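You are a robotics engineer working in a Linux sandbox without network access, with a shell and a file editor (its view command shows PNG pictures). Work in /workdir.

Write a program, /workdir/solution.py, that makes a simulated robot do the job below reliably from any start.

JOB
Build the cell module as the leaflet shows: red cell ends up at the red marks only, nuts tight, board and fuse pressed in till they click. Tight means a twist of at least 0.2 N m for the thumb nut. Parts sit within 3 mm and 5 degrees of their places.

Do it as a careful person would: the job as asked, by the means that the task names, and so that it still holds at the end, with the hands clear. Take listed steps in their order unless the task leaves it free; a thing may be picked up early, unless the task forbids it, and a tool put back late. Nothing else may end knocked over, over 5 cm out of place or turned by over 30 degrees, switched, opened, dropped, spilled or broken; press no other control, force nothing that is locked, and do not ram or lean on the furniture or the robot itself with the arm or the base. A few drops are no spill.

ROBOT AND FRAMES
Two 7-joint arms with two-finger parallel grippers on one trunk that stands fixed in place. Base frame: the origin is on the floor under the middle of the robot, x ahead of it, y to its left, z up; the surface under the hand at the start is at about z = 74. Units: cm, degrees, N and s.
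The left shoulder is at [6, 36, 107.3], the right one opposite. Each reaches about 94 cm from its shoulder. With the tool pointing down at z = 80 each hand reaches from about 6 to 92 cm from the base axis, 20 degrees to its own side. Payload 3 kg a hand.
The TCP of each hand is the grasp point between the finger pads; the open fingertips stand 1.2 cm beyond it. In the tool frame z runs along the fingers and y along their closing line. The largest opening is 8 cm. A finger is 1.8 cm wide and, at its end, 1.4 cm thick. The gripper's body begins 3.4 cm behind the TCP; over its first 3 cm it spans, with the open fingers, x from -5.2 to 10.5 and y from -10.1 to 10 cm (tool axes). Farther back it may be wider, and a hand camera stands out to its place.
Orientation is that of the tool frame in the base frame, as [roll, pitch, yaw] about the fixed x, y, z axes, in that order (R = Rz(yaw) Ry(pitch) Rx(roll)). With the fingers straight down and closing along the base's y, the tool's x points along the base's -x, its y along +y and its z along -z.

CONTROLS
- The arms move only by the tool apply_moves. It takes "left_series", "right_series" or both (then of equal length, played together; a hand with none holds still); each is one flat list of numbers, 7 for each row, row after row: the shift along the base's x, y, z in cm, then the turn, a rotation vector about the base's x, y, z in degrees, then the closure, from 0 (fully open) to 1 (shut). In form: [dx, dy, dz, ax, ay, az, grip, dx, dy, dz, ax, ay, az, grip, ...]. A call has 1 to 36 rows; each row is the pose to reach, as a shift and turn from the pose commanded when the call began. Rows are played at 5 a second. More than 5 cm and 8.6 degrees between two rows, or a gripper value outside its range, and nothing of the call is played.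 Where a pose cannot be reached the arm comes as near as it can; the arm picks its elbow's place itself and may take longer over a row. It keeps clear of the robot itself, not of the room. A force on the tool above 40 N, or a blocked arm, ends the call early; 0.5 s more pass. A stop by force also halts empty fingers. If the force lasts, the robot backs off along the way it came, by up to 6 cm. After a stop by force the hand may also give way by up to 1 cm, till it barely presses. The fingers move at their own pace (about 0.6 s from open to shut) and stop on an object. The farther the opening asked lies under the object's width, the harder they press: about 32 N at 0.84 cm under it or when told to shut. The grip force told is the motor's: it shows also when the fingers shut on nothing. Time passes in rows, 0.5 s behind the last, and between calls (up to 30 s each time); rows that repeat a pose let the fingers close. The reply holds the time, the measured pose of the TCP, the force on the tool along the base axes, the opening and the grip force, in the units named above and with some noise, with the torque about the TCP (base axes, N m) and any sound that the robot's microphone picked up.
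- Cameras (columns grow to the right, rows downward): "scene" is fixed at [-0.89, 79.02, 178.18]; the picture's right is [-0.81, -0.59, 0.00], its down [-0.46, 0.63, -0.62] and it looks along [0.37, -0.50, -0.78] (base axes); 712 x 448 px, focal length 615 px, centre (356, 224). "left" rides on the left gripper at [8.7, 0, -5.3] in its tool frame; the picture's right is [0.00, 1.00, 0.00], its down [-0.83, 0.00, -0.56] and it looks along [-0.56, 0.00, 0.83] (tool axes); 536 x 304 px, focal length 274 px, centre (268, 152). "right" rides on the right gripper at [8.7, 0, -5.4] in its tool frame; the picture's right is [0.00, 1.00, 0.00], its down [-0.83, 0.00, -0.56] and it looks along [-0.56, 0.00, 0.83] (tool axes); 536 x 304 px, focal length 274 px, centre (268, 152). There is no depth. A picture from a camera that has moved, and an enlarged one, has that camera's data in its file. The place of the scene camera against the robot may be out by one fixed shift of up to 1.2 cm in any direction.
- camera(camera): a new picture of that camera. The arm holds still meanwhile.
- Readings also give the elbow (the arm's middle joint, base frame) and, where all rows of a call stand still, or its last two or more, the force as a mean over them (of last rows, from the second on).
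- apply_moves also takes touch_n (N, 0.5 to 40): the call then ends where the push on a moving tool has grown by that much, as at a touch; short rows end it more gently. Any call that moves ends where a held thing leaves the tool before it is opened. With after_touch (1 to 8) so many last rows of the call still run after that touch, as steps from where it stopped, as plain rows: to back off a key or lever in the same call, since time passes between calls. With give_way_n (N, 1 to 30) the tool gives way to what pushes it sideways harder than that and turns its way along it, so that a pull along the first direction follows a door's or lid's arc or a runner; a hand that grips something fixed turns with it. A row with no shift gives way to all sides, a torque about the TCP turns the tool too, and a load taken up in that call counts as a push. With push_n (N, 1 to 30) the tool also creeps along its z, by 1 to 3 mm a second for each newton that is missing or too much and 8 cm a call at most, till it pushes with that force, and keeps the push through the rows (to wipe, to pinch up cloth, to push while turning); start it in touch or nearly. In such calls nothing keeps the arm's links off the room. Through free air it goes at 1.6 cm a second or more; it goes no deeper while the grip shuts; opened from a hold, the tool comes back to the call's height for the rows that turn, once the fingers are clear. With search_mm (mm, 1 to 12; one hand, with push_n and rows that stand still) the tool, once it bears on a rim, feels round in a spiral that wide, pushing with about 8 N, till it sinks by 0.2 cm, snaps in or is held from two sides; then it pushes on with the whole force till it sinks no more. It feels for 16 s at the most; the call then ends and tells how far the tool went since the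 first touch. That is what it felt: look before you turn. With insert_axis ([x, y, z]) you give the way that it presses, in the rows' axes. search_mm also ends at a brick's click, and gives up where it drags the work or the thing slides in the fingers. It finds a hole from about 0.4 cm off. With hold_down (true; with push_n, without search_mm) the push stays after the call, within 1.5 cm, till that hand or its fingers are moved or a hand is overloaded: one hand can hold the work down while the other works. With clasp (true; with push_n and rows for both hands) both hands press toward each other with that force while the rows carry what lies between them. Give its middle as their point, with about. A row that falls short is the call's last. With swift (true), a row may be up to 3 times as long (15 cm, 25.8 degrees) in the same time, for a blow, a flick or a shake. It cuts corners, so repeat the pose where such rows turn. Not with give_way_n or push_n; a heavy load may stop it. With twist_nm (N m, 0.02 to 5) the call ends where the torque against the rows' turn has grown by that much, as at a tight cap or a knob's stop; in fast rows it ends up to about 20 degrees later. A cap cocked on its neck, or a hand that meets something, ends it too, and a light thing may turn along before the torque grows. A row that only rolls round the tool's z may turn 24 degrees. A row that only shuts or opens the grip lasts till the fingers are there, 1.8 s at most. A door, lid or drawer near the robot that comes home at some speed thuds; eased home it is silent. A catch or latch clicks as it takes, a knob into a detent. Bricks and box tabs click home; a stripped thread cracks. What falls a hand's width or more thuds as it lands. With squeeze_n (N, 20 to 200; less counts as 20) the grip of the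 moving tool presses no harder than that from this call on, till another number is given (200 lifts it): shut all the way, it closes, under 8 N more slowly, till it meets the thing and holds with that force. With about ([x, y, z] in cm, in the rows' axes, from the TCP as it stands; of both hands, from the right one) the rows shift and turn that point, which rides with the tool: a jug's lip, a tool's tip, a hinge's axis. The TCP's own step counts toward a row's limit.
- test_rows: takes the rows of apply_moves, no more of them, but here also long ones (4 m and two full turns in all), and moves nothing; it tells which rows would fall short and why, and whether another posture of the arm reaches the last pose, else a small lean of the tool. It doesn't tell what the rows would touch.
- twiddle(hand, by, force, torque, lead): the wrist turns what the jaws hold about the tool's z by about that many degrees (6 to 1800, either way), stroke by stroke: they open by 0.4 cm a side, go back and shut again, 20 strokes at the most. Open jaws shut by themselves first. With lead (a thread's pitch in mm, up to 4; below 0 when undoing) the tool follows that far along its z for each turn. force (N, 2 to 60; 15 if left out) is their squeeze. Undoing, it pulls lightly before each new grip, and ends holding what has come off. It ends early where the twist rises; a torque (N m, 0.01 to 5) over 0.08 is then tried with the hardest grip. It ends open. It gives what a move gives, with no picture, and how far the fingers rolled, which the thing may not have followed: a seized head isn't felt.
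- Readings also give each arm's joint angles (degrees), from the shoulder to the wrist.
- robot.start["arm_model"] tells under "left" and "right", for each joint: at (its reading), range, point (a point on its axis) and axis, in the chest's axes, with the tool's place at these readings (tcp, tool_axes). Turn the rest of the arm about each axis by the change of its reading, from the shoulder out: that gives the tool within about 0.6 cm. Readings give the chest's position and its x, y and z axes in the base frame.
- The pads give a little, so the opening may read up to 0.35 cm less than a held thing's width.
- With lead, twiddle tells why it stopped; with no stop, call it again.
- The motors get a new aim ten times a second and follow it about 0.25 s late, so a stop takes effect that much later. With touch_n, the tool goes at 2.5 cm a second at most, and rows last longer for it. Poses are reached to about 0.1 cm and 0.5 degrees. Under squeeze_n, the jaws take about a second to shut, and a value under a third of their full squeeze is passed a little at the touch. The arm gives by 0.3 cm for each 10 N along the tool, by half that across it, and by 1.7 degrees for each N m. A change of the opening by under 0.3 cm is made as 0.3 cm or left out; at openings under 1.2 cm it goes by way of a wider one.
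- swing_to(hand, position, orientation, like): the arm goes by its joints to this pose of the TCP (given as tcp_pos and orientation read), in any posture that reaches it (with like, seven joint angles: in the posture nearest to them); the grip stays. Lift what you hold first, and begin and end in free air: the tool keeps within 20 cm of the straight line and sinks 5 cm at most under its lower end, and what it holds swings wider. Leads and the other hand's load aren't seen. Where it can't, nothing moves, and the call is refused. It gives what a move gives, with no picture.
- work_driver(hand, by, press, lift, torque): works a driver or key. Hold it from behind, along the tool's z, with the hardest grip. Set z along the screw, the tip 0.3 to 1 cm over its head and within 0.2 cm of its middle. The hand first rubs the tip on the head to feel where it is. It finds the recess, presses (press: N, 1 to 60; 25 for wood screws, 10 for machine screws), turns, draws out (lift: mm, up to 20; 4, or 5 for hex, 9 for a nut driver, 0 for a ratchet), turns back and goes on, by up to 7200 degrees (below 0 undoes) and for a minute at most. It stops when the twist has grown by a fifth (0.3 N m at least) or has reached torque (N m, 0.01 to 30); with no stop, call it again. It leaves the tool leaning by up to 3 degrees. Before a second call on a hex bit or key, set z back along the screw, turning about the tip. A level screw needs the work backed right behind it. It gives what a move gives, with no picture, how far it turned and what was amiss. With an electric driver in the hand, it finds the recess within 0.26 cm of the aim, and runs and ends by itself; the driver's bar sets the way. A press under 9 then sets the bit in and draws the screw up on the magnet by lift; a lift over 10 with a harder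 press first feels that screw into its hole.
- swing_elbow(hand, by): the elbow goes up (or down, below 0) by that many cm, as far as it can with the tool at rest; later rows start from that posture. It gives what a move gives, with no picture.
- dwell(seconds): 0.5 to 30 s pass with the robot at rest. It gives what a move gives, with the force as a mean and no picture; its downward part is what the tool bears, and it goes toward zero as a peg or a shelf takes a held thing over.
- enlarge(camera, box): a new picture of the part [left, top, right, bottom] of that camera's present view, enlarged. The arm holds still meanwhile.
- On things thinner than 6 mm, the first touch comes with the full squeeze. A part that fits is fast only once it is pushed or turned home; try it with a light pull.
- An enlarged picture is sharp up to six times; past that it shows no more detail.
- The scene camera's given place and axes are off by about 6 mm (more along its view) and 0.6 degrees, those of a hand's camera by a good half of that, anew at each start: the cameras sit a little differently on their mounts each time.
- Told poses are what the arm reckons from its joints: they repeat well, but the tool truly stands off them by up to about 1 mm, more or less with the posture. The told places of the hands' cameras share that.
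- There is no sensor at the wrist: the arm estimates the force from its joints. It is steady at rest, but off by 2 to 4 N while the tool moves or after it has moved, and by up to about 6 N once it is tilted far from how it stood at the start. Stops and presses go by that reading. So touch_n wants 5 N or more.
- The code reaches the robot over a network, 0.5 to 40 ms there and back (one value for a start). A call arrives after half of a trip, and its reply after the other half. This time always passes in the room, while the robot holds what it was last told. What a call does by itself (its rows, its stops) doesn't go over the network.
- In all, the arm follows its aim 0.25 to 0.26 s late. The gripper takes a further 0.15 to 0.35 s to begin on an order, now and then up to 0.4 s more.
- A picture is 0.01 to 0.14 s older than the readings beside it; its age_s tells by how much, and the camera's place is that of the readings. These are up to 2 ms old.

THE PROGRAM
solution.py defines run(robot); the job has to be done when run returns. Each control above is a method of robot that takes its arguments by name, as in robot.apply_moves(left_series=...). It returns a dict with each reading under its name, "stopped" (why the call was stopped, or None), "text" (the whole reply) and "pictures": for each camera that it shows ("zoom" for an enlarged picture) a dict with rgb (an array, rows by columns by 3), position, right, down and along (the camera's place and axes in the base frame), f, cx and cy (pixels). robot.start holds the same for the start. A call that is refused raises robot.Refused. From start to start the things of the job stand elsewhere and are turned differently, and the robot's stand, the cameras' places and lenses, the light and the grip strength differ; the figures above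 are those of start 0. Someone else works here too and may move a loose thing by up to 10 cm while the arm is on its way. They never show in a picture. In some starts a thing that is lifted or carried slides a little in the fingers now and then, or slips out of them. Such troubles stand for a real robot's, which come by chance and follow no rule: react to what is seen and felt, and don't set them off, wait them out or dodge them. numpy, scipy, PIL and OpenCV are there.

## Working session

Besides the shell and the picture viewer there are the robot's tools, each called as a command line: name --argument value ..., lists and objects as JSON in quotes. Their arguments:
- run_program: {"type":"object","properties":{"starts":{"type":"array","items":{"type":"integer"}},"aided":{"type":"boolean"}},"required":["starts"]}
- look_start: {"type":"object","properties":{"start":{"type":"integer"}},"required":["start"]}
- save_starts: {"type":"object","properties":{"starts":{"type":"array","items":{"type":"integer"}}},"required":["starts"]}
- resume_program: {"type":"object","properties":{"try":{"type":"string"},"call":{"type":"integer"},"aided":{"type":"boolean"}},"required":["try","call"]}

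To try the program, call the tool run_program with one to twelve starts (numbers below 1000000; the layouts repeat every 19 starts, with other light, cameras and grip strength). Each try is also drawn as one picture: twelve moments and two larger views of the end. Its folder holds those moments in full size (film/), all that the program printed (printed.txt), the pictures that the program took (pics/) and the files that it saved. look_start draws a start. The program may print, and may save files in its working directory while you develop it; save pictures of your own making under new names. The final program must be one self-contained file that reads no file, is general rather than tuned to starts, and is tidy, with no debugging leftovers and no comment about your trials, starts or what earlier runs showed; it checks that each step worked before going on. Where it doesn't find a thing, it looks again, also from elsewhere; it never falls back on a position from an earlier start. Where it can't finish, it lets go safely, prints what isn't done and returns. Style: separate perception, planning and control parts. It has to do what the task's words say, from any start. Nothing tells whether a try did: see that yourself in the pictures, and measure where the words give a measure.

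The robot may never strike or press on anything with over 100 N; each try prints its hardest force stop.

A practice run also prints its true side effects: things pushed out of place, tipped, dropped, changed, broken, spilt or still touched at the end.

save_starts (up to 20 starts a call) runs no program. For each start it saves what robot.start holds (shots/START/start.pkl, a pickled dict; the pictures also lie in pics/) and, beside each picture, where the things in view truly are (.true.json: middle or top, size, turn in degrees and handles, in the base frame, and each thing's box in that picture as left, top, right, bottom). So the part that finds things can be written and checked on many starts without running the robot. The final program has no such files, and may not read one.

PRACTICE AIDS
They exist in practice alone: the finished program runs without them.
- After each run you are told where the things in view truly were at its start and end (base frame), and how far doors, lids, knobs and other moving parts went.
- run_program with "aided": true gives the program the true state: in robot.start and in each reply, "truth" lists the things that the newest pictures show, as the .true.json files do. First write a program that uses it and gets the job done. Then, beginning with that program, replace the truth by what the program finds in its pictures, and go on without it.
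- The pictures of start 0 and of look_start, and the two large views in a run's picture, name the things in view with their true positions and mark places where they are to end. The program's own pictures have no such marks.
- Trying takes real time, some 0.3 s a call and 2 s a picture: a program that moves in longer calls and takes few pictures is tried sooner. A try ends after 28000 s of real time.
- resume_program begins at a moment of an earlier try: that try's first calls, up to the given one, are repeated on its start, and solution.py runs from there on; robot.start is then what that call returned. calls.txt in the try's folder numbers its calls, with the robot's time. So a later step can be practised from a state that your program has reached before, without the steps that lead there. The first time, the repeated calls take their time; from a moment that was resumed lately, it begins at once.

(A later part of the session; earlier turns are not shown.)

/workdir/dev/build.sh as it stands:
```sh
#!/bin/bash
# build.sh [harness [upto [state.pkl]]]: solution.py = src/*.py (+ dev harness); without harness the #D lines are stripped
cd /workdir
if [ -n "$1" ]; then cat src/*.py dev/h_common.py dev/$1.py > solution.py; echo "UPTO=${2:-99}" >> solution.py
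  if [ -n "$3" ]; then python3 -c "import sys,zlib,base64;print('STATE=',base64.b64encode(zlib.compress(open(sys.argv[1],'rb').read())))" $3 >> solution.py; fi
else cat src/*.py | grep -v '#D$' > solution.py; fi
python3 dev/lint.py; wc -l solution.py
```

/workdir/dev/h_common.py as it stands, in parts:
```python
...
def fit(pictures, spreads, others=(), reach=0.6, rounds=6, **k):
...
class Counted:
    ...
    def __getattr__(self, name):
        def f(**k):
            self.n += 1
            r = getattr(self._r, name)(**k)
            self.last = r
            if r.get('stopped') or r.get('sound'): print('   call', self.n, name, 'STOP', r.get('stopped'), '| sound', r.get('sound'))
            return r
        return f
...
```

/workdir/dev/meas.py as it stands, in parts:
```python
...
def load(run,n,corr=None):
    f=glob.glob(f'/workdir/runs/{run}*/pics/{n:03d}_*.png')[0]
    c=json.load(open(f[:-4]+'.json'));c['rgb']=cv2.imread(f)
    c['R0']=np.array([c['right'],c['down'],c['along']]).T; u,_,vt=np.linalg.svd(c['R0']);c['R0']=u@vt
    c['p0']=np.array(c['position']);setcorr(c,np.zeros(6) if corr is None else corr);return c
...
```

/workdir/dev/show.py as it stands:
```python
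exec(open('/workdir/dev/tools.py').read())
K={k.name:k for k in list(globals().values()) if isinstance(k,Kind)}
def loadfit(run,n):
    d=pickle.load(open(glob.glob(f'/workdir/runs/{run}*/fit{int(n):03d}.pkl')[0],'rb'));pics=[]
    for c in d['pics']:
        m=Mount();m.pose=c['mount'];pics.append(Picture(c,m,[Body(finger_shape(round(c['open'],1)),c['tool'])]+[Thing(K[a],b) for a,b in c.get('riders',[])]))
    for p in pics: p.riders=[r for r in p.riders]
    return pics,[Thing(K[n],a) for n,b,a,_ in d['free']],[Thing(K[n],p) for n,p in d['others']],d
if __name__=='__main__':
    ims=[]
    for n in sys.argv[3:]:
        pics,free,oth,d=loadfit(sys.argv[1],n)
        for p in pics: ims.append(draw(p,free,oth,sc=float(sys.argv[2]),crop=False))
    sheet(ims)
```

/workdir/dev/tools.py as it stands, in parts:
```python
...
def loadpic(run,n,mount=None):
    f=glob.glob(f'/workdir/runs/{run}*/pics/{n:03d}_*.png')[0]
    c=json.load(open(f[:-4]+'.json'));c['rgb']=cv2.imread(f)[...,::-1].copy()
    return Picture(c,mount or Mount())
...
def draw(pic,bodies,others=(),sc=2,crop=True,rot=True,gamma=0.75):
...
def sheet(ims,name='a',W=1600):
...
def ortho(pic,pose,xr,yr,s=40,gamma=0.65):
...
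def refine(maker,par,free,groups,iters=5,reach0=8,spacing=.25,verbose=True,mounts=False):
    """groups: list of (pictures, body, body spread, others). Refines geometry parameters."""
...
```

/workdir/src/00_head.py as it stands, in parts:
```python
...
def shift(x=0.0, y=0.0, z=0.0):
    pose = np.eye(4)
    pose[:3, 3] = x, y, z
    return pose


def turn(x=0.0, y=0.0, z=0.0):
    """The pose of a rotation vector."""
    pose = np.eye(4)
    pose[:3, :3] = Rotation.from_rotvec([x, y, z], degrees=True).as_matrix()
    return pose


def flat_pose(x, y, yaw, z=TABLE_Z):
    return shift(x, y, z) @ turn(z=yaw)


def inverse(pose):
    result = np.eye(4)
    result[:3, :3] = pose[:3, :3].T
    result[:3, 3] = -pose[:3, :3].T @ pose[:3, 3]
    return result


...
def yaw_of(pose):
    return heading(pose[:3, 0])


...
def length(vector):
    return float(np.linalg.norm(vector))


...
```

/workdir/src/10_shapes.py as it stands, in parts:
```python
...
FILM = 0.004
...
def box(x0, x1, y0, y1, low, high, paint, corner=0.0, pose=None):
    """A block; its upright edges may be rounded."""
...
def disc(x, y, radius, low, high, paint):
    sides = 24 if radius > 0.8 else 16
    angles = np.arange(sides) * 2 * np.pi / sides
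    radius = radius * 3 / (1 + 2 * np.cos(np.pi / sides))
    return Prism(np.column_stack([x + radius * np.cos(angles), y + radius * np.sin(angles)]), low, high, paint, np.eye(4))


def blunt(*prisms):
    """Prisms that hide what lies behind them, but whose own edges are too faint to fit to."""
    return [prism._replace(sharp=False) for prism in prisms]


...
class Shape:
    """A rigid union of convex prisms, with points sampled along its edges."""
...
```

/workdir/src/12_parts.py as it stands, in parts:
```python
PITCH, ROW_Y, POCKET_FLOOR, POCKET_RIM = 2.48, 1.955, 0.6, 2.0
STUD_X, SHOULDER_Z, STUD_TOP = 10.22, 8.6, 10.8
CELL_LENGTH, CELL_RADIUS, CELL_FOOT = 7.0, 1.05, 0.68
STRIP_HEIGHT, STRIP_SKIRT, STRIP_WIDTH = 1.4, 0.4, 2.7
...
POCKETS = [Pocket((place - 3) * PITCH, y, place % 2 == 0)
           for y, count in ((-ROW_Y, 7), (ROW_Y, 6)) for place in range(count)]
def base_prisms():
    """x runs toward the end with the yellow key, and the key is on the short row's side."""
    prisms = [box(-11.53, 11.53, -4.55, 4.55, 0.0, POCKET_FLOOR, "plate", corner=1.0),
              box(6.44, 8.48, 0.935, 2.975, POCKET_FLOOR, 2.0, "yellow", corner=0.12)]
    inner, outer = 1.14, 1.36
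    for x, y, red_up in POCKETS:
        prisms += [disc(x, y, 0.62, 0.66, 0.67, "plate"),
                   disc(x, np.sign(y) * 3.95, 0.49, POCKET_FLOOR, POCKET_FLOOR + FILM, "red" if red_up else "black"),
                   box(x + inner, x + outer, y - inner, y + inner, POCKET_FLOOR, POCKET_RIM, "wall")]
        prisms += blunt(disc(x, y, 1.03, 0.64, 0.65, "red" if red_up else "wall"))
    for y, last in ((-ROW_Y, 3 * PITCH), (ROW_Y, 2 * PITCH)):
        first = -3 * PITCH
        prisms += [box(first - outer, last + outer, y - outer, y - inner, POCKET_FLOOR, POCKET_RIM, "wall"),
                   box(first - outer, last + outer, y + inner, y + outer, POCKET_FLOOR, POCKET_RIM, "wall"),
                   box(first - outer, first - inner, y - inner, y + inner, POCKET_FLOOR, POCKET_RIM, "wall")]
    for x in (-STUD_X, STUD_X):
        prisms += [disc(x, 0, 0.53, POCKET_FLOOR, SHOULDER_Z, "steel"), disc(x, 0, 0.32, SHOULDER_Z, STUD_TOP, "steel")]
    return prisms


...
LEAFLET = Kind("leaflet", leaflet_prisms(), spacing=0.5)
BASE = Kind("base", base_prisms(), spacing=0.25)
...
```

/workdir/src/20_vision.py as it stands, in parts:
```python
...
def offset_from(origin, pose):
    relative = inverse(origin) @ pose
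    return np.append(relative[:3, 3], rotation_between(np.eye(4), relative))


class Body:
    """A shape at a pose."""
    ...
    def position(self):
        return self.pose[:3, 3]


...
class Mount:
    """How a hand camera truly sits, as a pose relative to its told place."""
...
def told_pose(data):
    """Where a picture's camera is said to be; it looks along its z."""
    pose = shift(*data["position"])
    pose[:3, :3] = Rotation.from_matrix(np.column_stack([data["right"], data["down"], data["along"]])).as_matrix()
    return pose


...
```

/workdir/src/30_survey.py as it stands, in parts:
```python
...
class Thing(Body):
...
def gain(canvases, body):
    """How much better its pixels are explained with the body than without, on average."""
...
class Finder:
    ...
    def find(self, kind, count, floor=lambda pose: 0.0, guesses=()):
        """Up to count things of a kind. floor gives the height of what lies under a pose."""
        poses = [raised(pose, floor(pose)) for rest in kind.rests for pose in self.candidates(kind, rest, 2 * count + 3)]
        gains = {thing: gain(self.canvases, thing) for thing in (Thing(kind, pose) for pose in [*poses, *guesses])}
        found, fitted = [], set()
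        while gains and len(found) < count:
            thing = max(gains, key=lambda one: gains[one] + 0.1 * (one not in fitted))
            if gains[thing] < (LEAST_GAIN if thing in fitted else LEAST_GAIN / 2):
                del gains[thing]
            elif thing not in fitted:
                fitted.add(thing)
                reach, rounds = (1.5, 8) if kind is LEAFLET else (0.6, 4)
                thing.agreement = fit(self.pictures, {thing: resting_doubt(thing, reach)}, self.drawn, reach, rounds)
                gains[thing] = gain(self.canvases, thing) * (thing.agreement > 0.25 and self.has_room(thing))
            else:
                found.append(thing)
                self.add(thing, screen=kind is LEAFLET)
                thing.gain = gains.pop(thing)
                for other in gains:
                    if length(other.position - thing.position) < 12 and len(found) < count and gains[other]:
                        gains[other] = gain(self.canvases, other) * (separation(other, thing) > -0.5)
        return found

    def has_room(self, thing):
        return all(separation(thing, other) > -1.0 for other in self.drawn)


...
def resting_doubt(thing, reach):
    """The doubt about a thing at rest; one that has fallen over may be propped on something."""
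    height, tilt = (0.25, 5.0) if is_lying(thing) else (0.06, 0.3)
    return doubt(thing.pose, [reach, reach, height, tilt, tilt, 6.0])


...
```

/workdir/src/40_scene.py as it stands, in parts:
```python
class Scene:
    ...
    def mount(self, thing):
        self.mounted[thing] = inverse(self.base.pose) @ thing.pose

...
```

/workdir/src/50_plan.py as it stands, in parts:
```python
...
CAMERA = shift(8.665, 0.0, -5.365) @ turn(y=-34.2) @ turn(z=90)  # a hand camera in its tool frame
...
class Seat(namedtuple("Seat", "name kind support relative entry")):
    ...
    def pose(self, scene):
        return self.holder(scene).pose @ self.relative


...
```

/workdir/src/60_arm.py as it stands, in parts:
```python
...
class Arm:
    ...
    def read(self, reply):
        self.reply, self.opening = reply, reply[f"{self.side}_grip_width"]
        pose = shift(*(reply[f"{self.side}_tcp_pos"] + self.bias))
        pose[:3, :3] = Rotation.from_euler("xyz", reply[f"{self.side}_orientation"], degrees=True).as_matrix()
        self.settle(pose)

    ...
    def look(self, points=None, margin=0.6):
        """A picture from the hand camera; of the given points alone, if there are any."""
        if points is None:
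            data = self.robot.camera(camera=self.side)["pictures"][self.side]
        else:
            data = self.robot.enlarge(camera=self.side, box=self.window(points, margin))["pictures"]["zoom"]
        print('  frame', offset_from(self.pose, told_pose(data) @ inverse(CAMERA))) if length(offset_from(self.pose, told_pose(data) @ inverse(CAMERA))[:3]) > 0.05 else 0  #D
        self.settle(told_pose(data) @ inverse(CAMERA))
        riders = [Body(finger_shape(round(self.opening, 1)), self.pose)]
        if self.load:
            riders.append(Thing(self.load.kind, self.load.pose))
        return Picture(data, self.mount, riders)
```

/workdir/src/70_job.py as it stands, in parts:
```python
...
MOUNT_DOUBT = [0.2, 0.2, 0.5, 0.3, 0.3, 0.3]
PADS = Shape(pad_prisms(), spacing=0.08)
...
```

```bash
cd /workdir; tail -8 runs/017_start14/calls.txt | cut -c1-600; ls runs/017_start14 runs/017_start14/pics | head -40; cat dev/tools.py; cat dev/t_ba.py
```

```text
36 37.7 s camera
37 37.7 s test_rows
38 41.4 s apply_moves
39 41.4 s enlarge
40 41.5 s camera
41 41.8 s test_rows
42 41.8 s test_rows
43 41.8 s test_rows
runs/017_start14:
calls.txt
film
film.png
fit001.pkl
fit002.pkl
pics
printed.txt
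solution.py

runs/017_start14/pics:
000_left.json
000_left.png
000_right.json
000_right.png
000_scene.json
000_scene.png
003_left.json
003_left.png
006_right.json
006_right.png
012_left.json
012_left.png
015_left.json
015_left.png
019_left.json
019_left.png
025_right.json
025_right.png
028_right.json
028_right.png
031_right.json
031_right.png
035_zoom.json
035_zoom.png
036_right.json
036_right.png
040_zoom.json
040_zoom.png
041_right.json
import glob,pickle,json,sys,time,os
for f in sorted(glob.glob('/workdir/src/*.py')): exec(compile(open(f).read(),f,'exec'))
np.set_printoptions(precision=3,suppress=True,linewidth=160)
def loadpic(run,n,mount=None):
    f=glob.glob(f'/workdir/runs/{run}*/pics/{n:03d}_*.png')[0]
    c=json.load(open(f[:-4]+'.json'));c['rgb']=cv2.imread(f)[...,::-1].copy()
    return Picture(c,mount or Mount())
def loadlog(s): return pickle.load(open(glob.glob(f'/workdir/runs/00[67]_start{s}/log.pkl')[0],'rb'))
def draw(pic,bodies,others=(),sc=2,crop=True,rot=True,gamma=0.75):
    im=cv2.resize(pic.rgb[...,::-1],None,fx=sc,fy=sc,interpolation=cv2.INTER_CUBIC)
    im=(255*(im/255.)**gamma).astype(np.uint8);al=[]
    for b in bodies:
        e=Edges(pic,b,[*bodies,*others]);e.match(3);er=e.errors()[0];px,_=e.locate();al.append(px)
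        for p,f,r in zip(px,e.found,er):
            cv2.circle(im,(int(p[0]*sc),int(p[1]*sc)),1,(0,255,0) if f and abs(r)<1.2 else (255,0,255),-1)
    al=np.vstack(al)
    if crop and len(al):
        a=np.maximum(0,(al.min(0)-12)*sc).astype(int);b=((al.max(0)+12)*sc).astype(int);im=im[a[1]:b[1],a[0]:b[0]]
    return im[::-1,::-1].copy() if rot else im
def sheet(ims,name='a',W=1600):
    rows=[];row=[];w=0
    for im in ims:
        if row and w+im.shape[1]>W: rows.append(row);row=[];w=0
        row.append(im);w+=im.shape[1]
    rows.append(row);W=max(sum(i.shape[1] for i in r) for r in rows);out=[]
    for r in rows:
        H=max(i.shape[0] for i in r);M=np.zeros((H,W,3),np.uint8);x=0
        for i in r: M[:i.shape[0],x:x+i.shape[1]]=i;x+=i.shape[1]
        out.append(M)
    cv2.imwrite(f'/workdir/v/{name}.png',np.vstack(out))
def ortho(pic,pose,xr,yr,s=40,gamma=0.65):
    xs=np.arange(xr[0],xr[1],1/s);ys=np.arange(yr[1],yr[0],-1/s);X,Y=np.meshgrid(xs,ys)
    uv=(pic.project(apply(pose,np.stack([X,Y,0*X],-1)))-.5).astype(np.float32)
    im=cv2.remap(pic.rgb[...,::-1].copy(),uv[...,0],uv[...,1],cv2.INTER_CUBIC);im=(255*(im/255.)**gamma).astype(np.uint8)
    for x in range(int(np.ceil(xr[0])),int(xr[1])+1):
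        cv2.putText(im,str(x),(int((x-xr[0])*s)-4,10),0,.35,(0,255,255),1)
        for y in range(int(np.ceil(yr[0])),int(yr[1])+1): cv2.drawMarker(im,(int(round((x-xr[0])*s)),int(round((yr[1]-y)*s))),(0,255,255),0,5)
    for y in range(int(np.ceil(yr[0])),int(yr[1])+1): cv2.putText(im,str(y),(0,int((yr[1]-y)*s)+4),0,.35,(0,255,255),1)
    return im
def refine(maker,par,free,groups,iters=5,reach0=8,spacing=.25,verbose=True,mounts=False):
    """groups: list of (pictures, body, body spread, others). Refines geometry parameters."""
    def pts(sh,ref):
        out=[]
        for (s,e,*_),(s0,e0,*_) in zip(sh.edges,ref.edges):
            n=max(1,round(length(e0-s0)/spacing));out.append(s+(e-s)*((np.arange(n)+.5)/n)[:,None])
        return np.vstack(out)
    for it in range(iters):
        sh=Shape(maker(**par),spacing);D=[(pts(Shape(maker(**{**par,k:par[k]+1e-3}),spacing),sh)-sh.points)/1e-3 for k in free]
        mts=list({id(p.mount):p.mount for g in groups for p in g[0]}.values()) if mounts else [];reach=max(2.5,reach0*0.65**it);n=len(free)+6*len(groups)+6*len(mts);S=[];Er=[];W=[]
        pri=np.concatenate([np.full(len(free),1/.3**2)]+[1/np.square(g[2]) for g in groups]+[1/np.square([.5]*3+[.5]*3) for m in mts])
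        for gi,(pics,b,sp,oth) in enumerate(groups):
            b.shape=sh
            for p in pics:
                e=Edges(p,b,oth);e.match(reach);er,jb,jc=e.errors();J=np.zeros((len(er),n))
                for k in range(len(free)): J[:,k]=(jb[:,:3]*D[k][e.index]).sum(1)
                if mts: J[:,len(free)+6*len(groups)+6*mts.index(p.mount):][:,:6]=jc
                J[:,len(free)+6*gi:][:,:6]=jb;S.append(J);Er.append(er);W.append(e.found*e.trust)
        J=np.vstack(S);er=np.concatenate(Er);w0=np.concatenate(W);x=np.zeros(n)
        for soft in(1,.6,.4,.3,.3):
            w=w0/(1+((er-J@x)/(soft*reach))**2)**2;x=np.linalg.solve(J.T@(J*w[:,None])+np.diag(pri),J.T@(w*er))
        for k,m in enumerate(mts): m.pose=nudged(m.pose,x[len(free)+6*len(groups)+6*k:][:6])
        for k,name in enumerate(free): par[name]+=x[k]
        for gi,g in enumerate(groups): g[1].pose=nudged(g[1].pose,x[len(free)+6*gi:][:6])
    sh=Shape(maker(**par),spacing)
    for g in groups: g[1].shape=sh
    if verbose: print({k:round(float(v),3) for k,v in par.items()},'med err',np.median(np.abs(er-J@x)[w0>0]).round(2))
def calib(s,side,extra=(),verbose=True):
    log,tr=loadlog(s);b=tr[0];m=Mount()
    pics=[Picture(c,m) for t,sd,c,_ in log if sd==side]
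    for p in extra: p.mount=m
    pics+=list(extra)
    B=Body(BASE.shape,flat_pose(*b['centre'][:2],b['yaw']))
    sp={B:[.5,.5,.1,.05,.05,1],m:[.2,.2,.5]+[.3]*3}
    fit(pics,sp,reach=.6,rounds=6)
    sc=fit(pics,sp,reach=.1,rounds=3)
    if verbose: print(s,side,round(sc,2),B.position-[*b['centre'][:2],74],round(wrap(yaw_of(B.pose)-b['yaw']),2),offset_from(np.eye(4),m.pose))
    return m,B

def toolpose(r,side):
    T=shift(*r[side+'_tcp_pos']);T[:3,:3]=Rotation.from_euler('xyz',r[side+'_orientation'],degrees=True).as_matrix();return T
def wire(pic,bodies,sc=2,col=(0,255,0),im=None):
    if im is None: im=cv2.resize(pic.rgb[...,::-1],None,fx=sc,fy=sc,interpolation=cv2.INTER_CUBIC)
    for b in bodies:
        if not hasattr(b.shape,'points'): px=pic.project(apply(b.pose,b.shape.wire))
        else: px=Edges(pic,b,bodies).locate()[0]
        for p in px[pic.shows(px)]: im[int(p[1]*sc),int(p[0]*sc)]=col
    return im
class FakeArm:
    def __init__(s,side):
        st=pickle.load(open('/workdir/shots/0/start.pkl','rb'));s.side=side;s.parked=False
        s.reach=Reach(st['arm_model'][side],np.array(st['chest position']))
def loadscene(s):
    lo,hi,T=pickle.load(open('/workdir/dev/scenes.pkl','rb'))[s];S=Scene();S.set_table(lo,hi)
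    K={k.name:k for k in globals().values() if isinstance(k,Kind)}
    for n,p in T:
        t=Thing(K[n],p);a={'leaflet':'leaflet','base':'base','tray':'tray','fuse stand':'stand'}.get(n)
        if a: setattr(S,a,t)
        else: S.loose.append(t)
    return S
def topview(S,extra=(),sc=5,label=''):
    lo,hi=S.low-3,S.high+3;im=np.full((int((hi[0]-lo[0])*sc),int((hi[1]-lo[1])*sc),3),60,np.uint8)
    px=lambda p:np.int32(np.round(np.column_stack([(hi[1]-p[:,1])*sc,(hi[0]-p[:,0])*sc])*8))
    cv2.fillConvexPoly(im,px(np.array([[S.low[0],S.low[1]],[S.low[0],S.high[1]],[S.high[0],S.high[1]],[S.high[0],S.low[1]]])),(162,135,102),shift=3)
    L=[]
    for t in S.things():
        for p in t.shape.prisms:
            c=apply(t.pose@p.pose,[(*o,z) for o in p.outline for z in(p.low,p.high)]);L.append((c[:,2].max(),c,p.paint))
    for _,c,pa in sorted(L,key=lambda x:x[0]): cv2.fillConvexPoly(im,cv2.convexHull(px(c)),PAINTS[pa][0][::-1],cv2.LINE_AA,3)
    for t in extra:
        for p in t.shape.prisms[:-1]:
            c=apply(t.pose@p.pose,[(*o,z) for o in p.outline for z in(p.low,p.high)]);cv2.polylines(im,[cv2.convexHull(px(c))],True,(0,255,255),1,cv2.LINE_AA,3)
    cv2.putText(im,str(label),(4,16),0,.6,(0,255,255),2);return im
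import sys;A=sys.argv[1:];__name__='x'
exec(open('/workdir/dev/show.py').read())
def ba(items,bodies,m,lens=True,wob=(.03,.04),it=6,reach0=5):
    """items: (picture, body, others, is_gauge). unknowns: mount6, df,k1,dcx,dcy, bodies, wobbles"""
    L=np.zeros(4);n=10+6*len(bodies)+6*len(items);X=np.zeros(n);Wb=[np.eye(4) for _ in items];told=[p.told for p,*_ in items]
    pri=np.concatenate([1/np.square([.5,.5,1,1,1,1]),1/np.square([.03,.05,.02,.02] if lens is True else lens)]+[1/np.square([1,1,.3,.2,.2,2])]*len(bodies)+[1/np.square([1e-3]*6 if g else [wob[0]]*3+[wob[1]]*3) for *_,g in items])
    for k in range(it):
        reach=max(2.5,reach0*.7**k);Js=[];Es=[];Ws=[];ids=[]
        for i,(p,b,o,g) in enumerate(items):
            e=Edges(p,b,o);e.match(reach+abs(L).sum()*100);er,jb,jc=e.errors();u=(e.targets-p.centre)/p.focal;J=np.zeros((len(er),n))
            J[:,:6]=jc;r=(u*e.normals).sum(1)*p.focal;J[:,6]=r;J[:,7]=r*(u**2).sum(1);J[:,8:10]=e.normals*p.focal
            if not g: J[:,10+6*bodies.index(b):][:,:6]=jb
            J[:,10+6*len(bodies)+6*i:][:,:6]=jc;Js.append(J);Es.append(er-J[:,6:10]@L);Ws.append(e.found*e.trust/1.);ids+=[i]*len(er)
        J=np.vstack(Js);er=np.concatenate(Es);w0=np.concatenate(Ws);x=np.zeros(n)
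        for soft in(2,1,.8,.6):
            w=w0/(1+((er-J@x)/(soft*reach/2.5))**2)**2;H=J.T@(J*w[:,None])+np.diag(pri);x=np.linalg.solve(H,J.T@(w*er)-pri*X)
        X+=x;m.pose=nudged(m.pose,x[:6]);L+=x[6:10]
        for j,b in enumerate(bodies): b.pose=nudged(b.pose,x[10+6*j:][:6])
        for i,(p,*_) in enumerate(items): p.told=told[i]@m.pose@nudged(np.eye(4),X[10+6*len(bodies)+6*i:][:6])@inverse(m.pose)
    for (p,*_),t in zip(items,told): p.told=t
    print('mount',offset_from(np.eye(4),m.pose),'lens',L,'sd',np.sqrt(np.diag(np.linalg.inv(H))[:10]),'med',np.median(abs(er-J@x)[w0>0]).round(3),[b.position for b in bodies])
    return X[10+6*len(bodies):].reshape(-1,6)
def gather(run,fits,gauge_pics):
    items=[];m=Mount();B=None
    for n in fits:
        pics,free,oth,d=loadfit(run,n)
        if B is None: B=free[0];m.pose=pics[0].mount.pose
        for p in pics: p.mount=m;items.append((p,B,[o for o in oth if o.kind is not BASE],False))
    cam=pickle.load(open(sorted(glob.glob(f'/workdir/runs/{run}*/state*.pkl'))[0],'rb'))['arms'][0]['camera']
    for n in gauge_pics:
        p=loadpic(run,n,m);items.append((p,Body(PADS,p.told@inverse(cam)),[],True))
    return items,B,m
if A:
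  g=[int(f.split('/')[-1][:3]) for f in sorted(glob.glob('/workdir/runs/016*/pics/*_left.png'))];g=[n for n in g if 40<n<57];print(g)
  for lens in ([1e-6]*4,[.03,1e-6,1e-6,1e-6],[.03,.05,1e-6,1e-6]):
    items,B,m=gather('016',[4,6,8,10,12,14,16,18,20,22,24,26,28],g);W=ba(items,[B],m,lens)
  print(W[:9])
```

```bash
cd /workdir; cat > /tmp/a.py <<'E'
import sys;sys.argv=['x'];__name__='x'
exec(open('/workdir/dev/show.py').read())
ims=[]
pics,free,oth,d=loadfit('017_start7',4)
ims.append(draw(pics[1],free,oth,sc=2.6,crop=False))
pics,free,oth,d=loadfit('017_start7',8)
ims.append(draw(pics[0],free,oth,sc=2.6,crop=False))
sheet(ims,W=1400)
E
python3 /tmp/a.py
```

```text
(no output)
```

View /workdir/v/a.png

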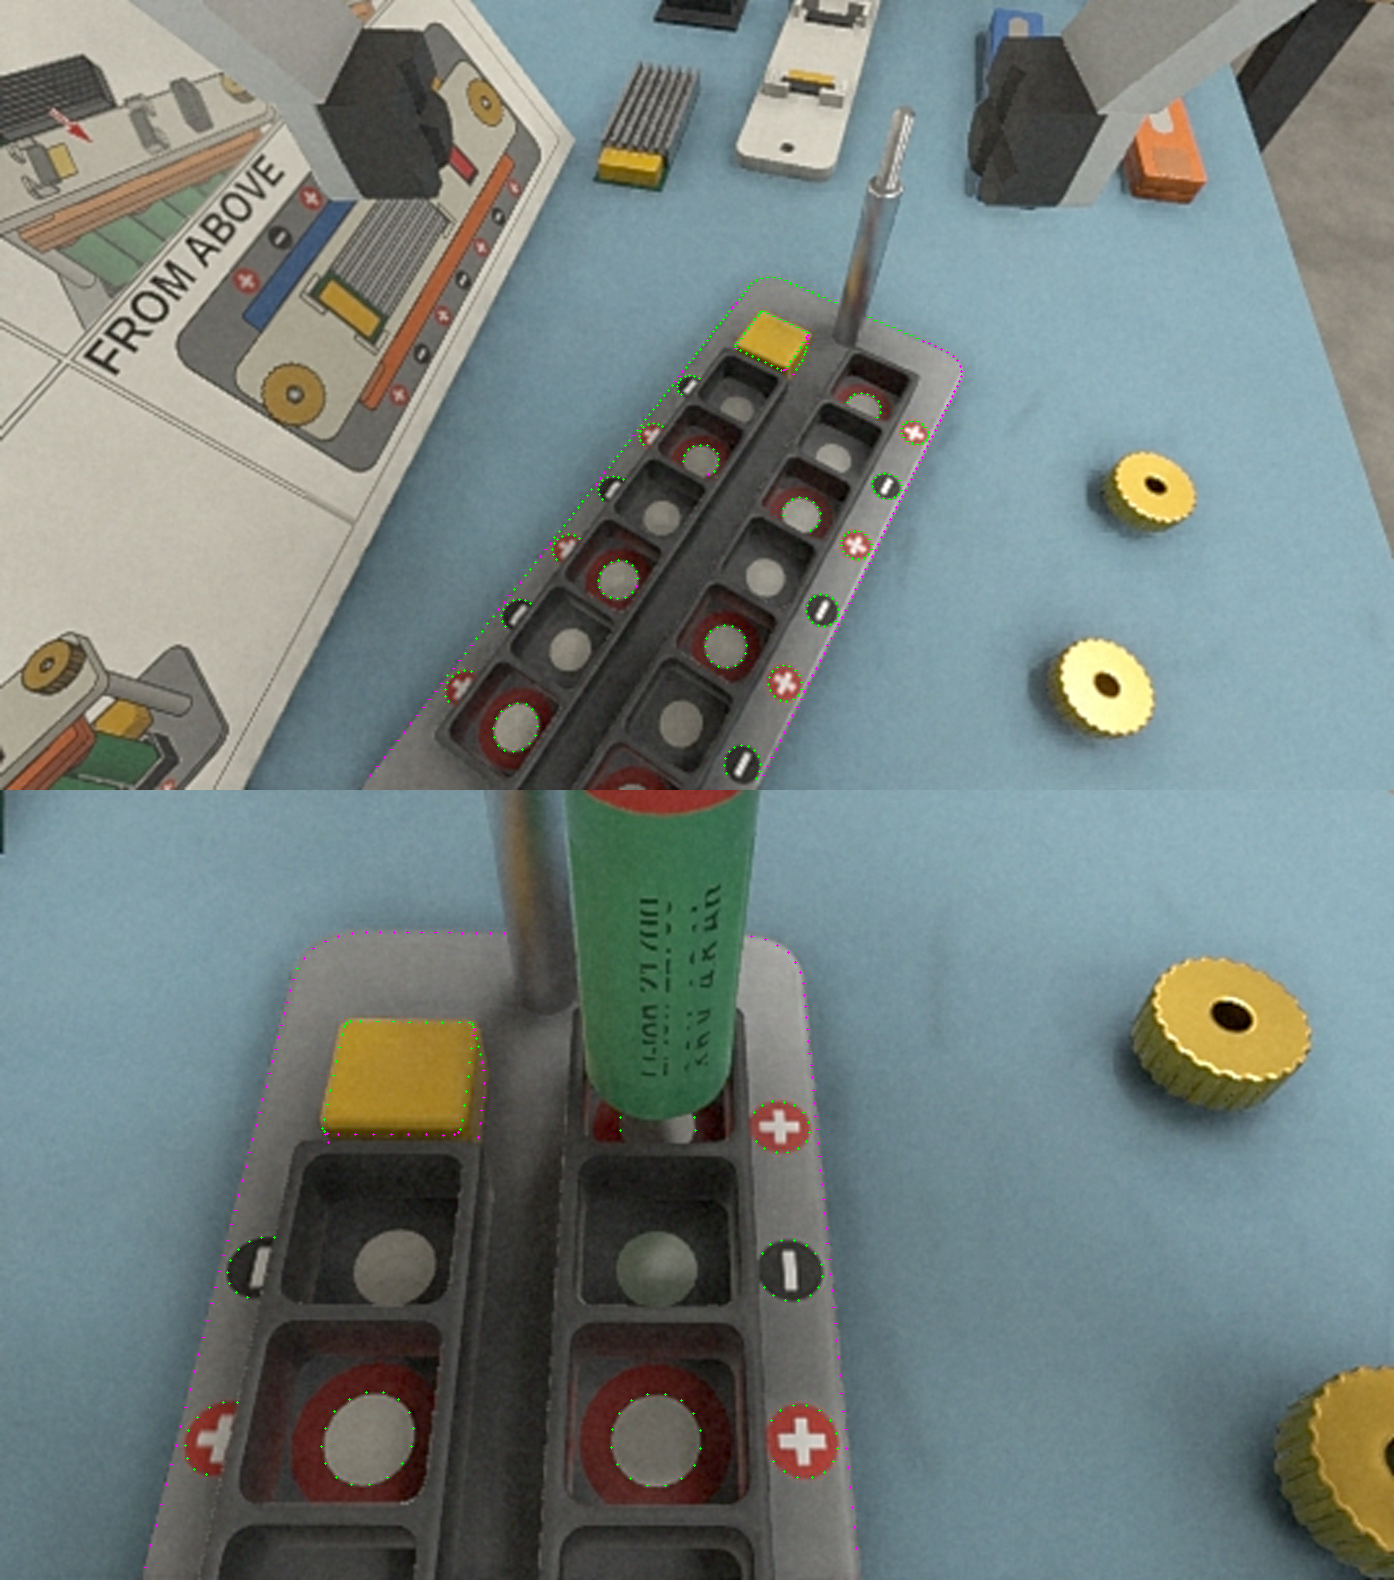

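```bash
cd /workdir; python3 - <<'E'
p='src/60_arm.py'; s=open(p).read()
s=s.replace("""pose = shift(*(reply[f"{self.side}_tcp_pos"] + self.bias))""","""pose = shift(*reply[f"{self.side}_tcp_pos"])""")
s=s.replace("""        print('  frame', offset_from(self.pose, told_pose(data) @ inverse(CAMERA))) if length(offset_from(self.pose, told_pose(data) @ inverse(CAMERA))[:3]) > 0.05 else 0  #D\n""","""        data = {**data, "position": data["position"] - self.bias}\n""")
open(p,'w').write(s)
E
cat > dev/t_base.py <<'E'
import sys;sys.argv=['x'];__name__='x'
exec(open('/workdir/dev/show.py').read())
TR={4:(65.0,-2.4),7:(62.2,-.9),9:(60.4,-12.4),14:(46.4,-4.3)}
def sets():
    for s in TR:
        run='017_start%d'%s;st=pickle.load(open(f'/workdir/shots/{s}/start.pkl','rb'))
        for side,n in (('right',2),('left',4)):
            if s==14 and n==4: continue
            bias=(told_pose(st['pictures'][side])@inverse(CAMERA))[:3,3]-st[side+'_tcp_pos']
            pics,free,oth,d=loadfit(run,n);m=Mount();m.pose=pics[0].mount.pose
            if (side=='left')==(s!=9) and s!=14: pics+=loadfit(run,6)[0]+loadfit(run,8)[0]
            g=[]
            for f in sorted(glob.glob(f'/workdir/runs/{run}/pics/*_{side}.png')):
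                p=loadpic(run,int(f.split('/')[-1][:3]),m)
                if any(length(p.told[:3,3]-q.told[:3,3])<.1 for q in pics[:3]): p.told=shift(*-bias)@p.told;g.append((p,Body(PADS,p.told@inverse(CAMERA))))
            for p in pics:
                p.mount=m;p.told=shift(*-bias)@p.told
                for r in p.riders: r.pose=shift(*-bias)@r.pose
            B=free[0]
            if s==9: B.pose=B.pose@turn(z=180)
            yield s,side,pics,g,B,m,[o for o in oth if o.kind is LEAFLET]
def maker(hl=11.57,hw=4.6,cr=1.0,pz=.6,my=3.95,mr=.49,mz=.6,dz=.67,dr=.62,ry=ROW_Y,pi=PITCH,kx=7.46,ky=1.955,kh=1.02,kz=2.0,sharp=True):
    pl=box(-hl,hl,-hw,hw,0.0,pz,"plate",corner=cr)
    prisms=[pl if sharp else pl._replace(sharp=False),box(kx-kh,kx+kh,ky-kh,ky+kh,pz,kz,"yellow",corner=0.12)]
    inner,outer=1.14,1.36
    for x,y,red_up in POCKETS:
        x=x/PITCH*pi;y=np.sign(y)*ry
        prisms+=[disc(x,y,dr,dz-.01,dz,"plate"),disc(x,np.sign(y)*my,mr,pz+mz-.6,pz+mz-.6+FILM,"red" if red_up else "black"),box(x+inner,x+outer,y-inner,y+inner,POCKET_FLOOR,POCKET_RIM,"wall")]
        prisms+=blunt(disc(x,y,1.03,dz-.03,dz-.02,"red" if red_up else "wall"))
    return prisms+BASE.shape.prisms[-10:]
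if 1:
    S=list(sets());par=dict(hl=11.57,hw=4.6,cr=1.0,pz=.6,my=3.95,mr=.49,mz=.6,dz=.67,dr=.62,ry=ROW_Y,pi=PITCH,kx=7.46,ky=1.955,kh=1.02,kz=2.0)
    for it in range(3):
        sh=Shape(maker(**par),.25);E=[]
        for s,side,pics,g,B,m,oth in S:
            B.shape=sh
            for reach in (.3,.1): share=fit(pics,{B:[.5,.5,.2,.1,.1,1],m:MOUNT_DOUBT},oth,reach=reach,rounds=4,gauges=g)
            E.append(B.position-[*TR[s],74])
            if it!=1: print(s,side,len(pics),len(g),'%.2f'%share,E[-1],'%.2f'%yaw_of(B.pose),offset_from(np.eye(4),m.pose))
            B.pose=flat_pose(*B.position[:2],yaw_of(B.pose))
        print(np.mean(E,0))
        refine(maker,par,[k for k in par if k!='mz'],[(pics,B,[.3,.3,.002,.01,.01,1],oth) for s,side,pics,g,B,m,oth in S],iters=4,reach0=4)
E
python3 dev/t_base.py
```

```text
4 right 3 3 0.63 [-0.004  0.005  0.098] -86.04 [ 0.177  0.113  0.702  0.048  0.159 -0.229]
4 left 5 3 0.60 [-0.014  0.094 -0.006] -85.96 [ 0.045 -0.201 -0.302 -0.248 -0.256 -0.128]
7 right 3 3 0.62 [0.043 0.089 0.171] -108.89 [ 0.408 -0.101 -0.451 -0.326  0.029 -0.075]
7 left 5 3 0.68 [0.045 0.027 0.122] -108.79 [-0.002  0.21  -0.661 -0.163 -0.136 -0.679]
9 right 5 3 0.56 [-0.042  0.061  0.083] -81.97 [ 0.042 -0.203 -0.005  0.108 -0.036 -0.339]
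9 left 2 2 0.66 [0.041 0.068 0.11 ] -82.16 [ 0.175  0.206 -0.375 -0.147  0.072  0.177]
14 right 3 3 0.66 [-0.02   0.024  0.18 ] -85.43 [-0.271 -0.096 -0.1   -0.141 -0.245 -0.022]
[0.007 0.053 0.108]
{'hl': 11.627, 'hw': 4.423, 'cr': 0.591, 'pz': 0.695, 'my': 3.948, 'mr': 0.501, 'mz': 0.6, 'dz': 0.749, 'dr': 0.649, 'ry': 1.953, 'pi': 2.478, 'kx': 7.503, 'ky': 1.969, 'kh': 1.007, 'kz': 2.059} med err 0.51
[ 0.024  0.056 -0.012]
{'hl': 11.626, 'hw': 4.405, 'cr': 0.601, 'pz': 0.691, 'my': 3.951, 'mr': 0.501, 'mz': 0.6, 'dz': 0.743, 'dr': 0.651, 'ry': 1.954, 'pi': 2.479, 'kx': 7.503, 'ky': 1.96, 'kh': 1.015, 'kz': 2.048} med err 0.49
4 right 3 3 0.67 [ 0.007  0.01  -0.035] -86.04 [ 0.159  0.113  0.702  0.045  0.232 -0.265]
4 left 5 3 0.65 [ 0.016  0.098 -0.115] -86.10 [ 0.048 -0.197 -0.306 -0.22  -0.241 -0.047]
7 right 3 3 0.63 [0.058 0.08  0.07 ] -108.91 [ 0.437 -0.1   -0.45  -0.328 -0.09  -0.021]
7 left 5 3 0.71 [0.05  0.018 0.014] -108.82 [ 0.017  0.201 -0.664 -0.181 -0.202 -0.615]
9 right 5 3 0.62 [-0.032  0.072 -0.012] -82.03 [ 0.039 -0.209 -0.001  0.059 -0.028 -0.364]
9 left 2 2 0.75 [ 0.055  0.094 -0.057] -82.01 [ 0.116  0.235 -0.387  0.016  0.317  0.062]
14 right 3 3 0.65 [-0.002  0.025  0.046] -85.51 [-0.262 -0.087 -0.105 -0.085 -0.284 -0.009]
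[ 0.022  0.057 -0.013]
{'hl': 11.627, 'hw': 4.406, 'cr': 0.589, 'pz': 0.685, 'my': 3.953, 'mr': 0.501, 'mz': 0.6, 'dz': 0.735, 'dr': 0.651, 'ry': 1.954, 'pi': 2.479, 'kx': 7.506, 'ky': 1.958, 'kh': 1.017, 'kz': 2.038} med err 0.49
```

```bash
cd /workdir; cat > /tmp/a.py <<'E'
src=open('/workdir/dev/t_base.py').read().split('if 1:')[0];exec(src)
S=list(sets());ims=[]
sh=Shape(maker(pz=.6,mz=.685,dz=.74,dr=.65,mr=.5,kx=7.5,kz=2.04,sharp=False),.25)
for s,side,pics,g,B,m,oth in S:
    B.shape=sh
    for reach in (.3,.1): share=fit(pics,{B:[.5,.5,.2,.1,.1,1],m:MOUNT_DOUBT},oth,reach=reach,rounds=4,gauges=g)
    print(s,side,len(pics),len(g),'%.2f'%share,B.position-[*TR[s],74],'%.2f'%yaw_of(B.pose),offset_from(np.eye(4),m.pose))
    if len(pics)>3: ims.append(ortho(pics[-1],B.pose@shift(z=.6),(3,12.5),(-5.2,5.2),s=45))
sheet(ims)
E
python3 /tmp/a.py
```

```text
4 right 3 3 0.92 [-0.005  0.008 -0.032] -85.99 [ 0.176  0.121  0.698  0.099  0.16  -0.23 ]
4 left 5 3 0.90 [-0.008  0.095 -0.106] -85.94 [ 0.037 -0.204 -0.303 -0.256 -0.218 -0.125]
7 right 3 3 0.92 [0.047 0.086 0.048] -108.87 [ 0.414 -0.095 -0.452 -0.298  0.002 -0.069]
7 left 5 3 0.96 [0.045 0.021 0.007] -108.78 [-0.001  0.202 -0.665 -0.17  -0.138 -0.664]
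9 right 5 3 0.85 [-0.043  0.074  0.01 ] -81.96 [ 0.05  -0.204 -0.003  0.086 -0.074 -0.345]
9 left 2 2 0.96 [ 0.033  0.074 -0.025] -82.10 [ 0.156  0.22  -0.381 -0.069  0.149  0.147]
14 right 3 3 0.93 [-0.018  0.024  0.047] -85.44 [-0.264 -0.085 -0.105 -0.078 -0.276 -0.015]
```

View /workdir/v/a.png

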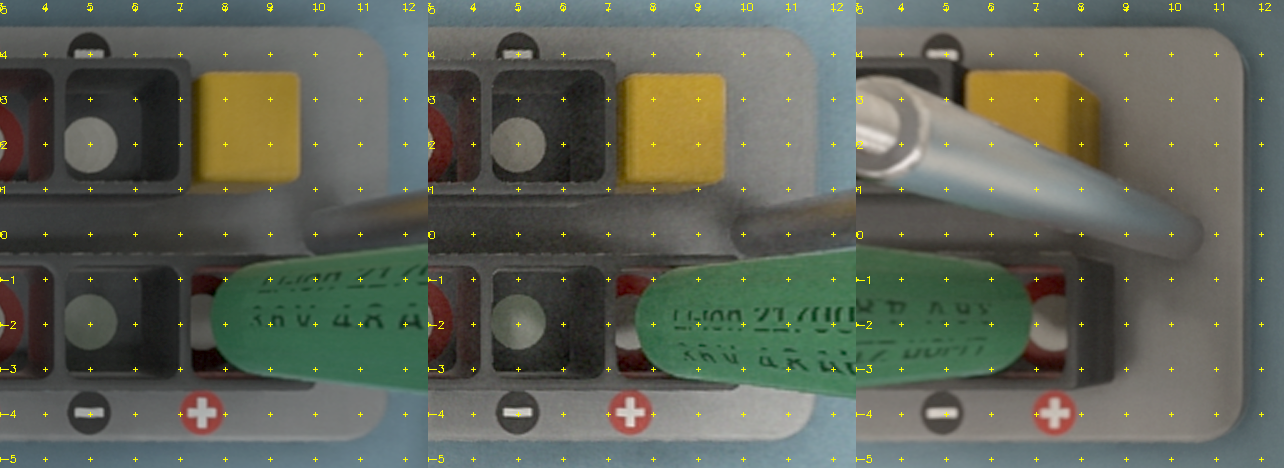

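```bash
cd /workdir; python3 - <<'E'
p='src/12_parts.py'; s=open(p).read()
s=s.replace("""    prisms = [box(-11.53, 11.53, -4.55, 4.55, 0.0, POCKET_FLOOR, "plate", corner=1.0),
              box(6.44, 8.48, 0.935, 2.975, POCKET_FLOOR, 2.0, "yellow", corner=0.12)]""","""    prisms = [*blunt(box(-11.6, 11.6, -4.58, 4.58, 0.0, POCKET_FLOOR, "plate", corner=1.0)),
              box(6.48, 8.52, 0.94, 2.98, POCKET_FLOOR, 2.04, "yellow", corner=0.12)]""")
s=s.replace("""disc(x, y, 0.62, 0.66, 0.67, "plate"),
                   disc(x, np.sign(y) * 3.95, 0.49, POCKET_FLOOR, POCKET_FLOOR + FILM, "red" if red_up else "black"),""","""disc(x, y, 0.65, CELL_FOOT - FILM, CELL_FOOT, "plate"),
                   disc(x, np.sign(y) * 3.95, 0.5, 0.68, 0.68 + FILM, "red" if red_up else "black"),""")
s=s.replace("blunt(disc(x, y, 1.03, 0.64, 0.65,","blunt(disc(x, y, 1.03, 0.68, 0.68 + FILM,").replace("7.0, 1.05, 0.68","7.0, 1.05, 0.73")
open(p,'w').write(s)
p='src/30_survey.py'; s=open(p).read()
s=s.replace("""                thing.agreement = fit(self.pictures, {thing: resting_doubt(thing, reach)}, self.drawn, reach, rounds)
                gains[thing] = gain(self.canvases, thing) * (thing.agreement > 0.25 and self.has_room(thing))
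            else:
                found.append(thing)
""","""                share = fit(self.pictures, {thing: resting_doubt(thing, reach)}, self.drawn, reach, rounds)
                thing.agreement = share  #D
                gains[thing] = gain(self.canvases, thing) * (share > 0.25 and self.has_room(thing))
            else:
                if kind.symmetry == 360 and gain(self.canvases, Thing(kind, thing.pose @ turn(z=180))) > gains[thing]:
                    thing.pose = thing.pose @ turn(z=180)
                found.append(thing)
""")
s=s.replace("""                thing.gain = gains.pop(thing)
""","""                thing.gain = gains[thing]  #D
                del gains[thing]
""")
open(p,'w').write(s)
p='dev/h_common.py'; s=open(p).read()
s=s.replace("""            self.last = r
""","""            self.last = r
            if name == 'test_rows' and 'fall short' in r['text']: print('   call', self.n, 'test:', r['text'][:260])
""")
open(p,'w').write(s)
E
cat dev/t_survey.py; dev/build.sh h2 1
```

```text
exec(open('/workdir/dev/tools.py').read())
HAND=finger_shape(8)
def survey(s,show=False):
    log,tr=loadlog(s);M={'left':Mount(),'right':Mount()};t0=time.time()
    pics=[Picture(c,M[sd],[Body(HAND,toolpose(r,sd))]) for t,sd,c,r in log if t=='s']
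    F=Finder(pics);lo,hi=F.find_table();out={}
    for k in (LEAFLET,BASE,TRAY,BAR,LONG_STRIP,SHORT_STRIP,CELL,BOARD,STAND,FUSE,NUT):
        t=time.time()
        def floor(p):
            if k is CELL and out[TRAY]:
                q=apply(inverse(out[TRAY][0].pose),p[:3,3]);return TRAY_FLOOR*(abs(q[0])<9.7 and abs(q[1])<8.2)
            return 0
        out[k]=F.find(k,k.count,floor)
        if k is BASE:
            fit(pics,{out[k][0]:ON_TABLE,out[LEAFLET][0]:ON_TABLE,**{m:[.2,.2,.5,.3,.3,.3] for m in M.values()}},reach=.6)
            F=Finder(pics);F.find_table();F.add(out[LEAFLET][0],True);F.add(out[k][0])
        if show: print(k.name,round(time.time()-t,1),[(*x.position[:2].round(1).tolist(),round(yaw_of(x.pose)),round(tilt_of(x.pose)),round(float(x.gain),2)) for x in out[k]])
    cells=np.array([t['centre'] for t in tr if 'cell' in t['name']]);got=np.array([c.position for c in out[CELL]])
    d=np.linalg.norm(cells[:,None]-got,axis=2).min(1)
    print(s,lo.round(),hi.round(),'t%.0f'%(time.time()-t0),'cells',len(got),'up',sum(tilt_of(c.pose)<30 for c in out[CELL]),'dn',sum(tilt_of(c.pose)>150 for c in out[CELL]),'err',np.sort(d)[-2:].round(1),'yaw',round(wrap(yaw_of(out[BASE][0].pose)-tr[0]['yaw'])),
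          ' '.join('%s%d:%.2f'%(k.name[:2],len(v),min([x.gain for x in v],default=0)) for k,v in out.items()))
    return pics,F,out
if __name__=='__main__':
    ss=list(map(int,sys.argv[1:]));ims=[]
    for s in ss:
        pics,F,out=survey(s,len(ss)==1)
        if len(ss)==1: sheet([wire(p,F.drawn+p.riders,1.5)[::-1,::-1] for p in pics],W=1700)
1756 solution.py
```

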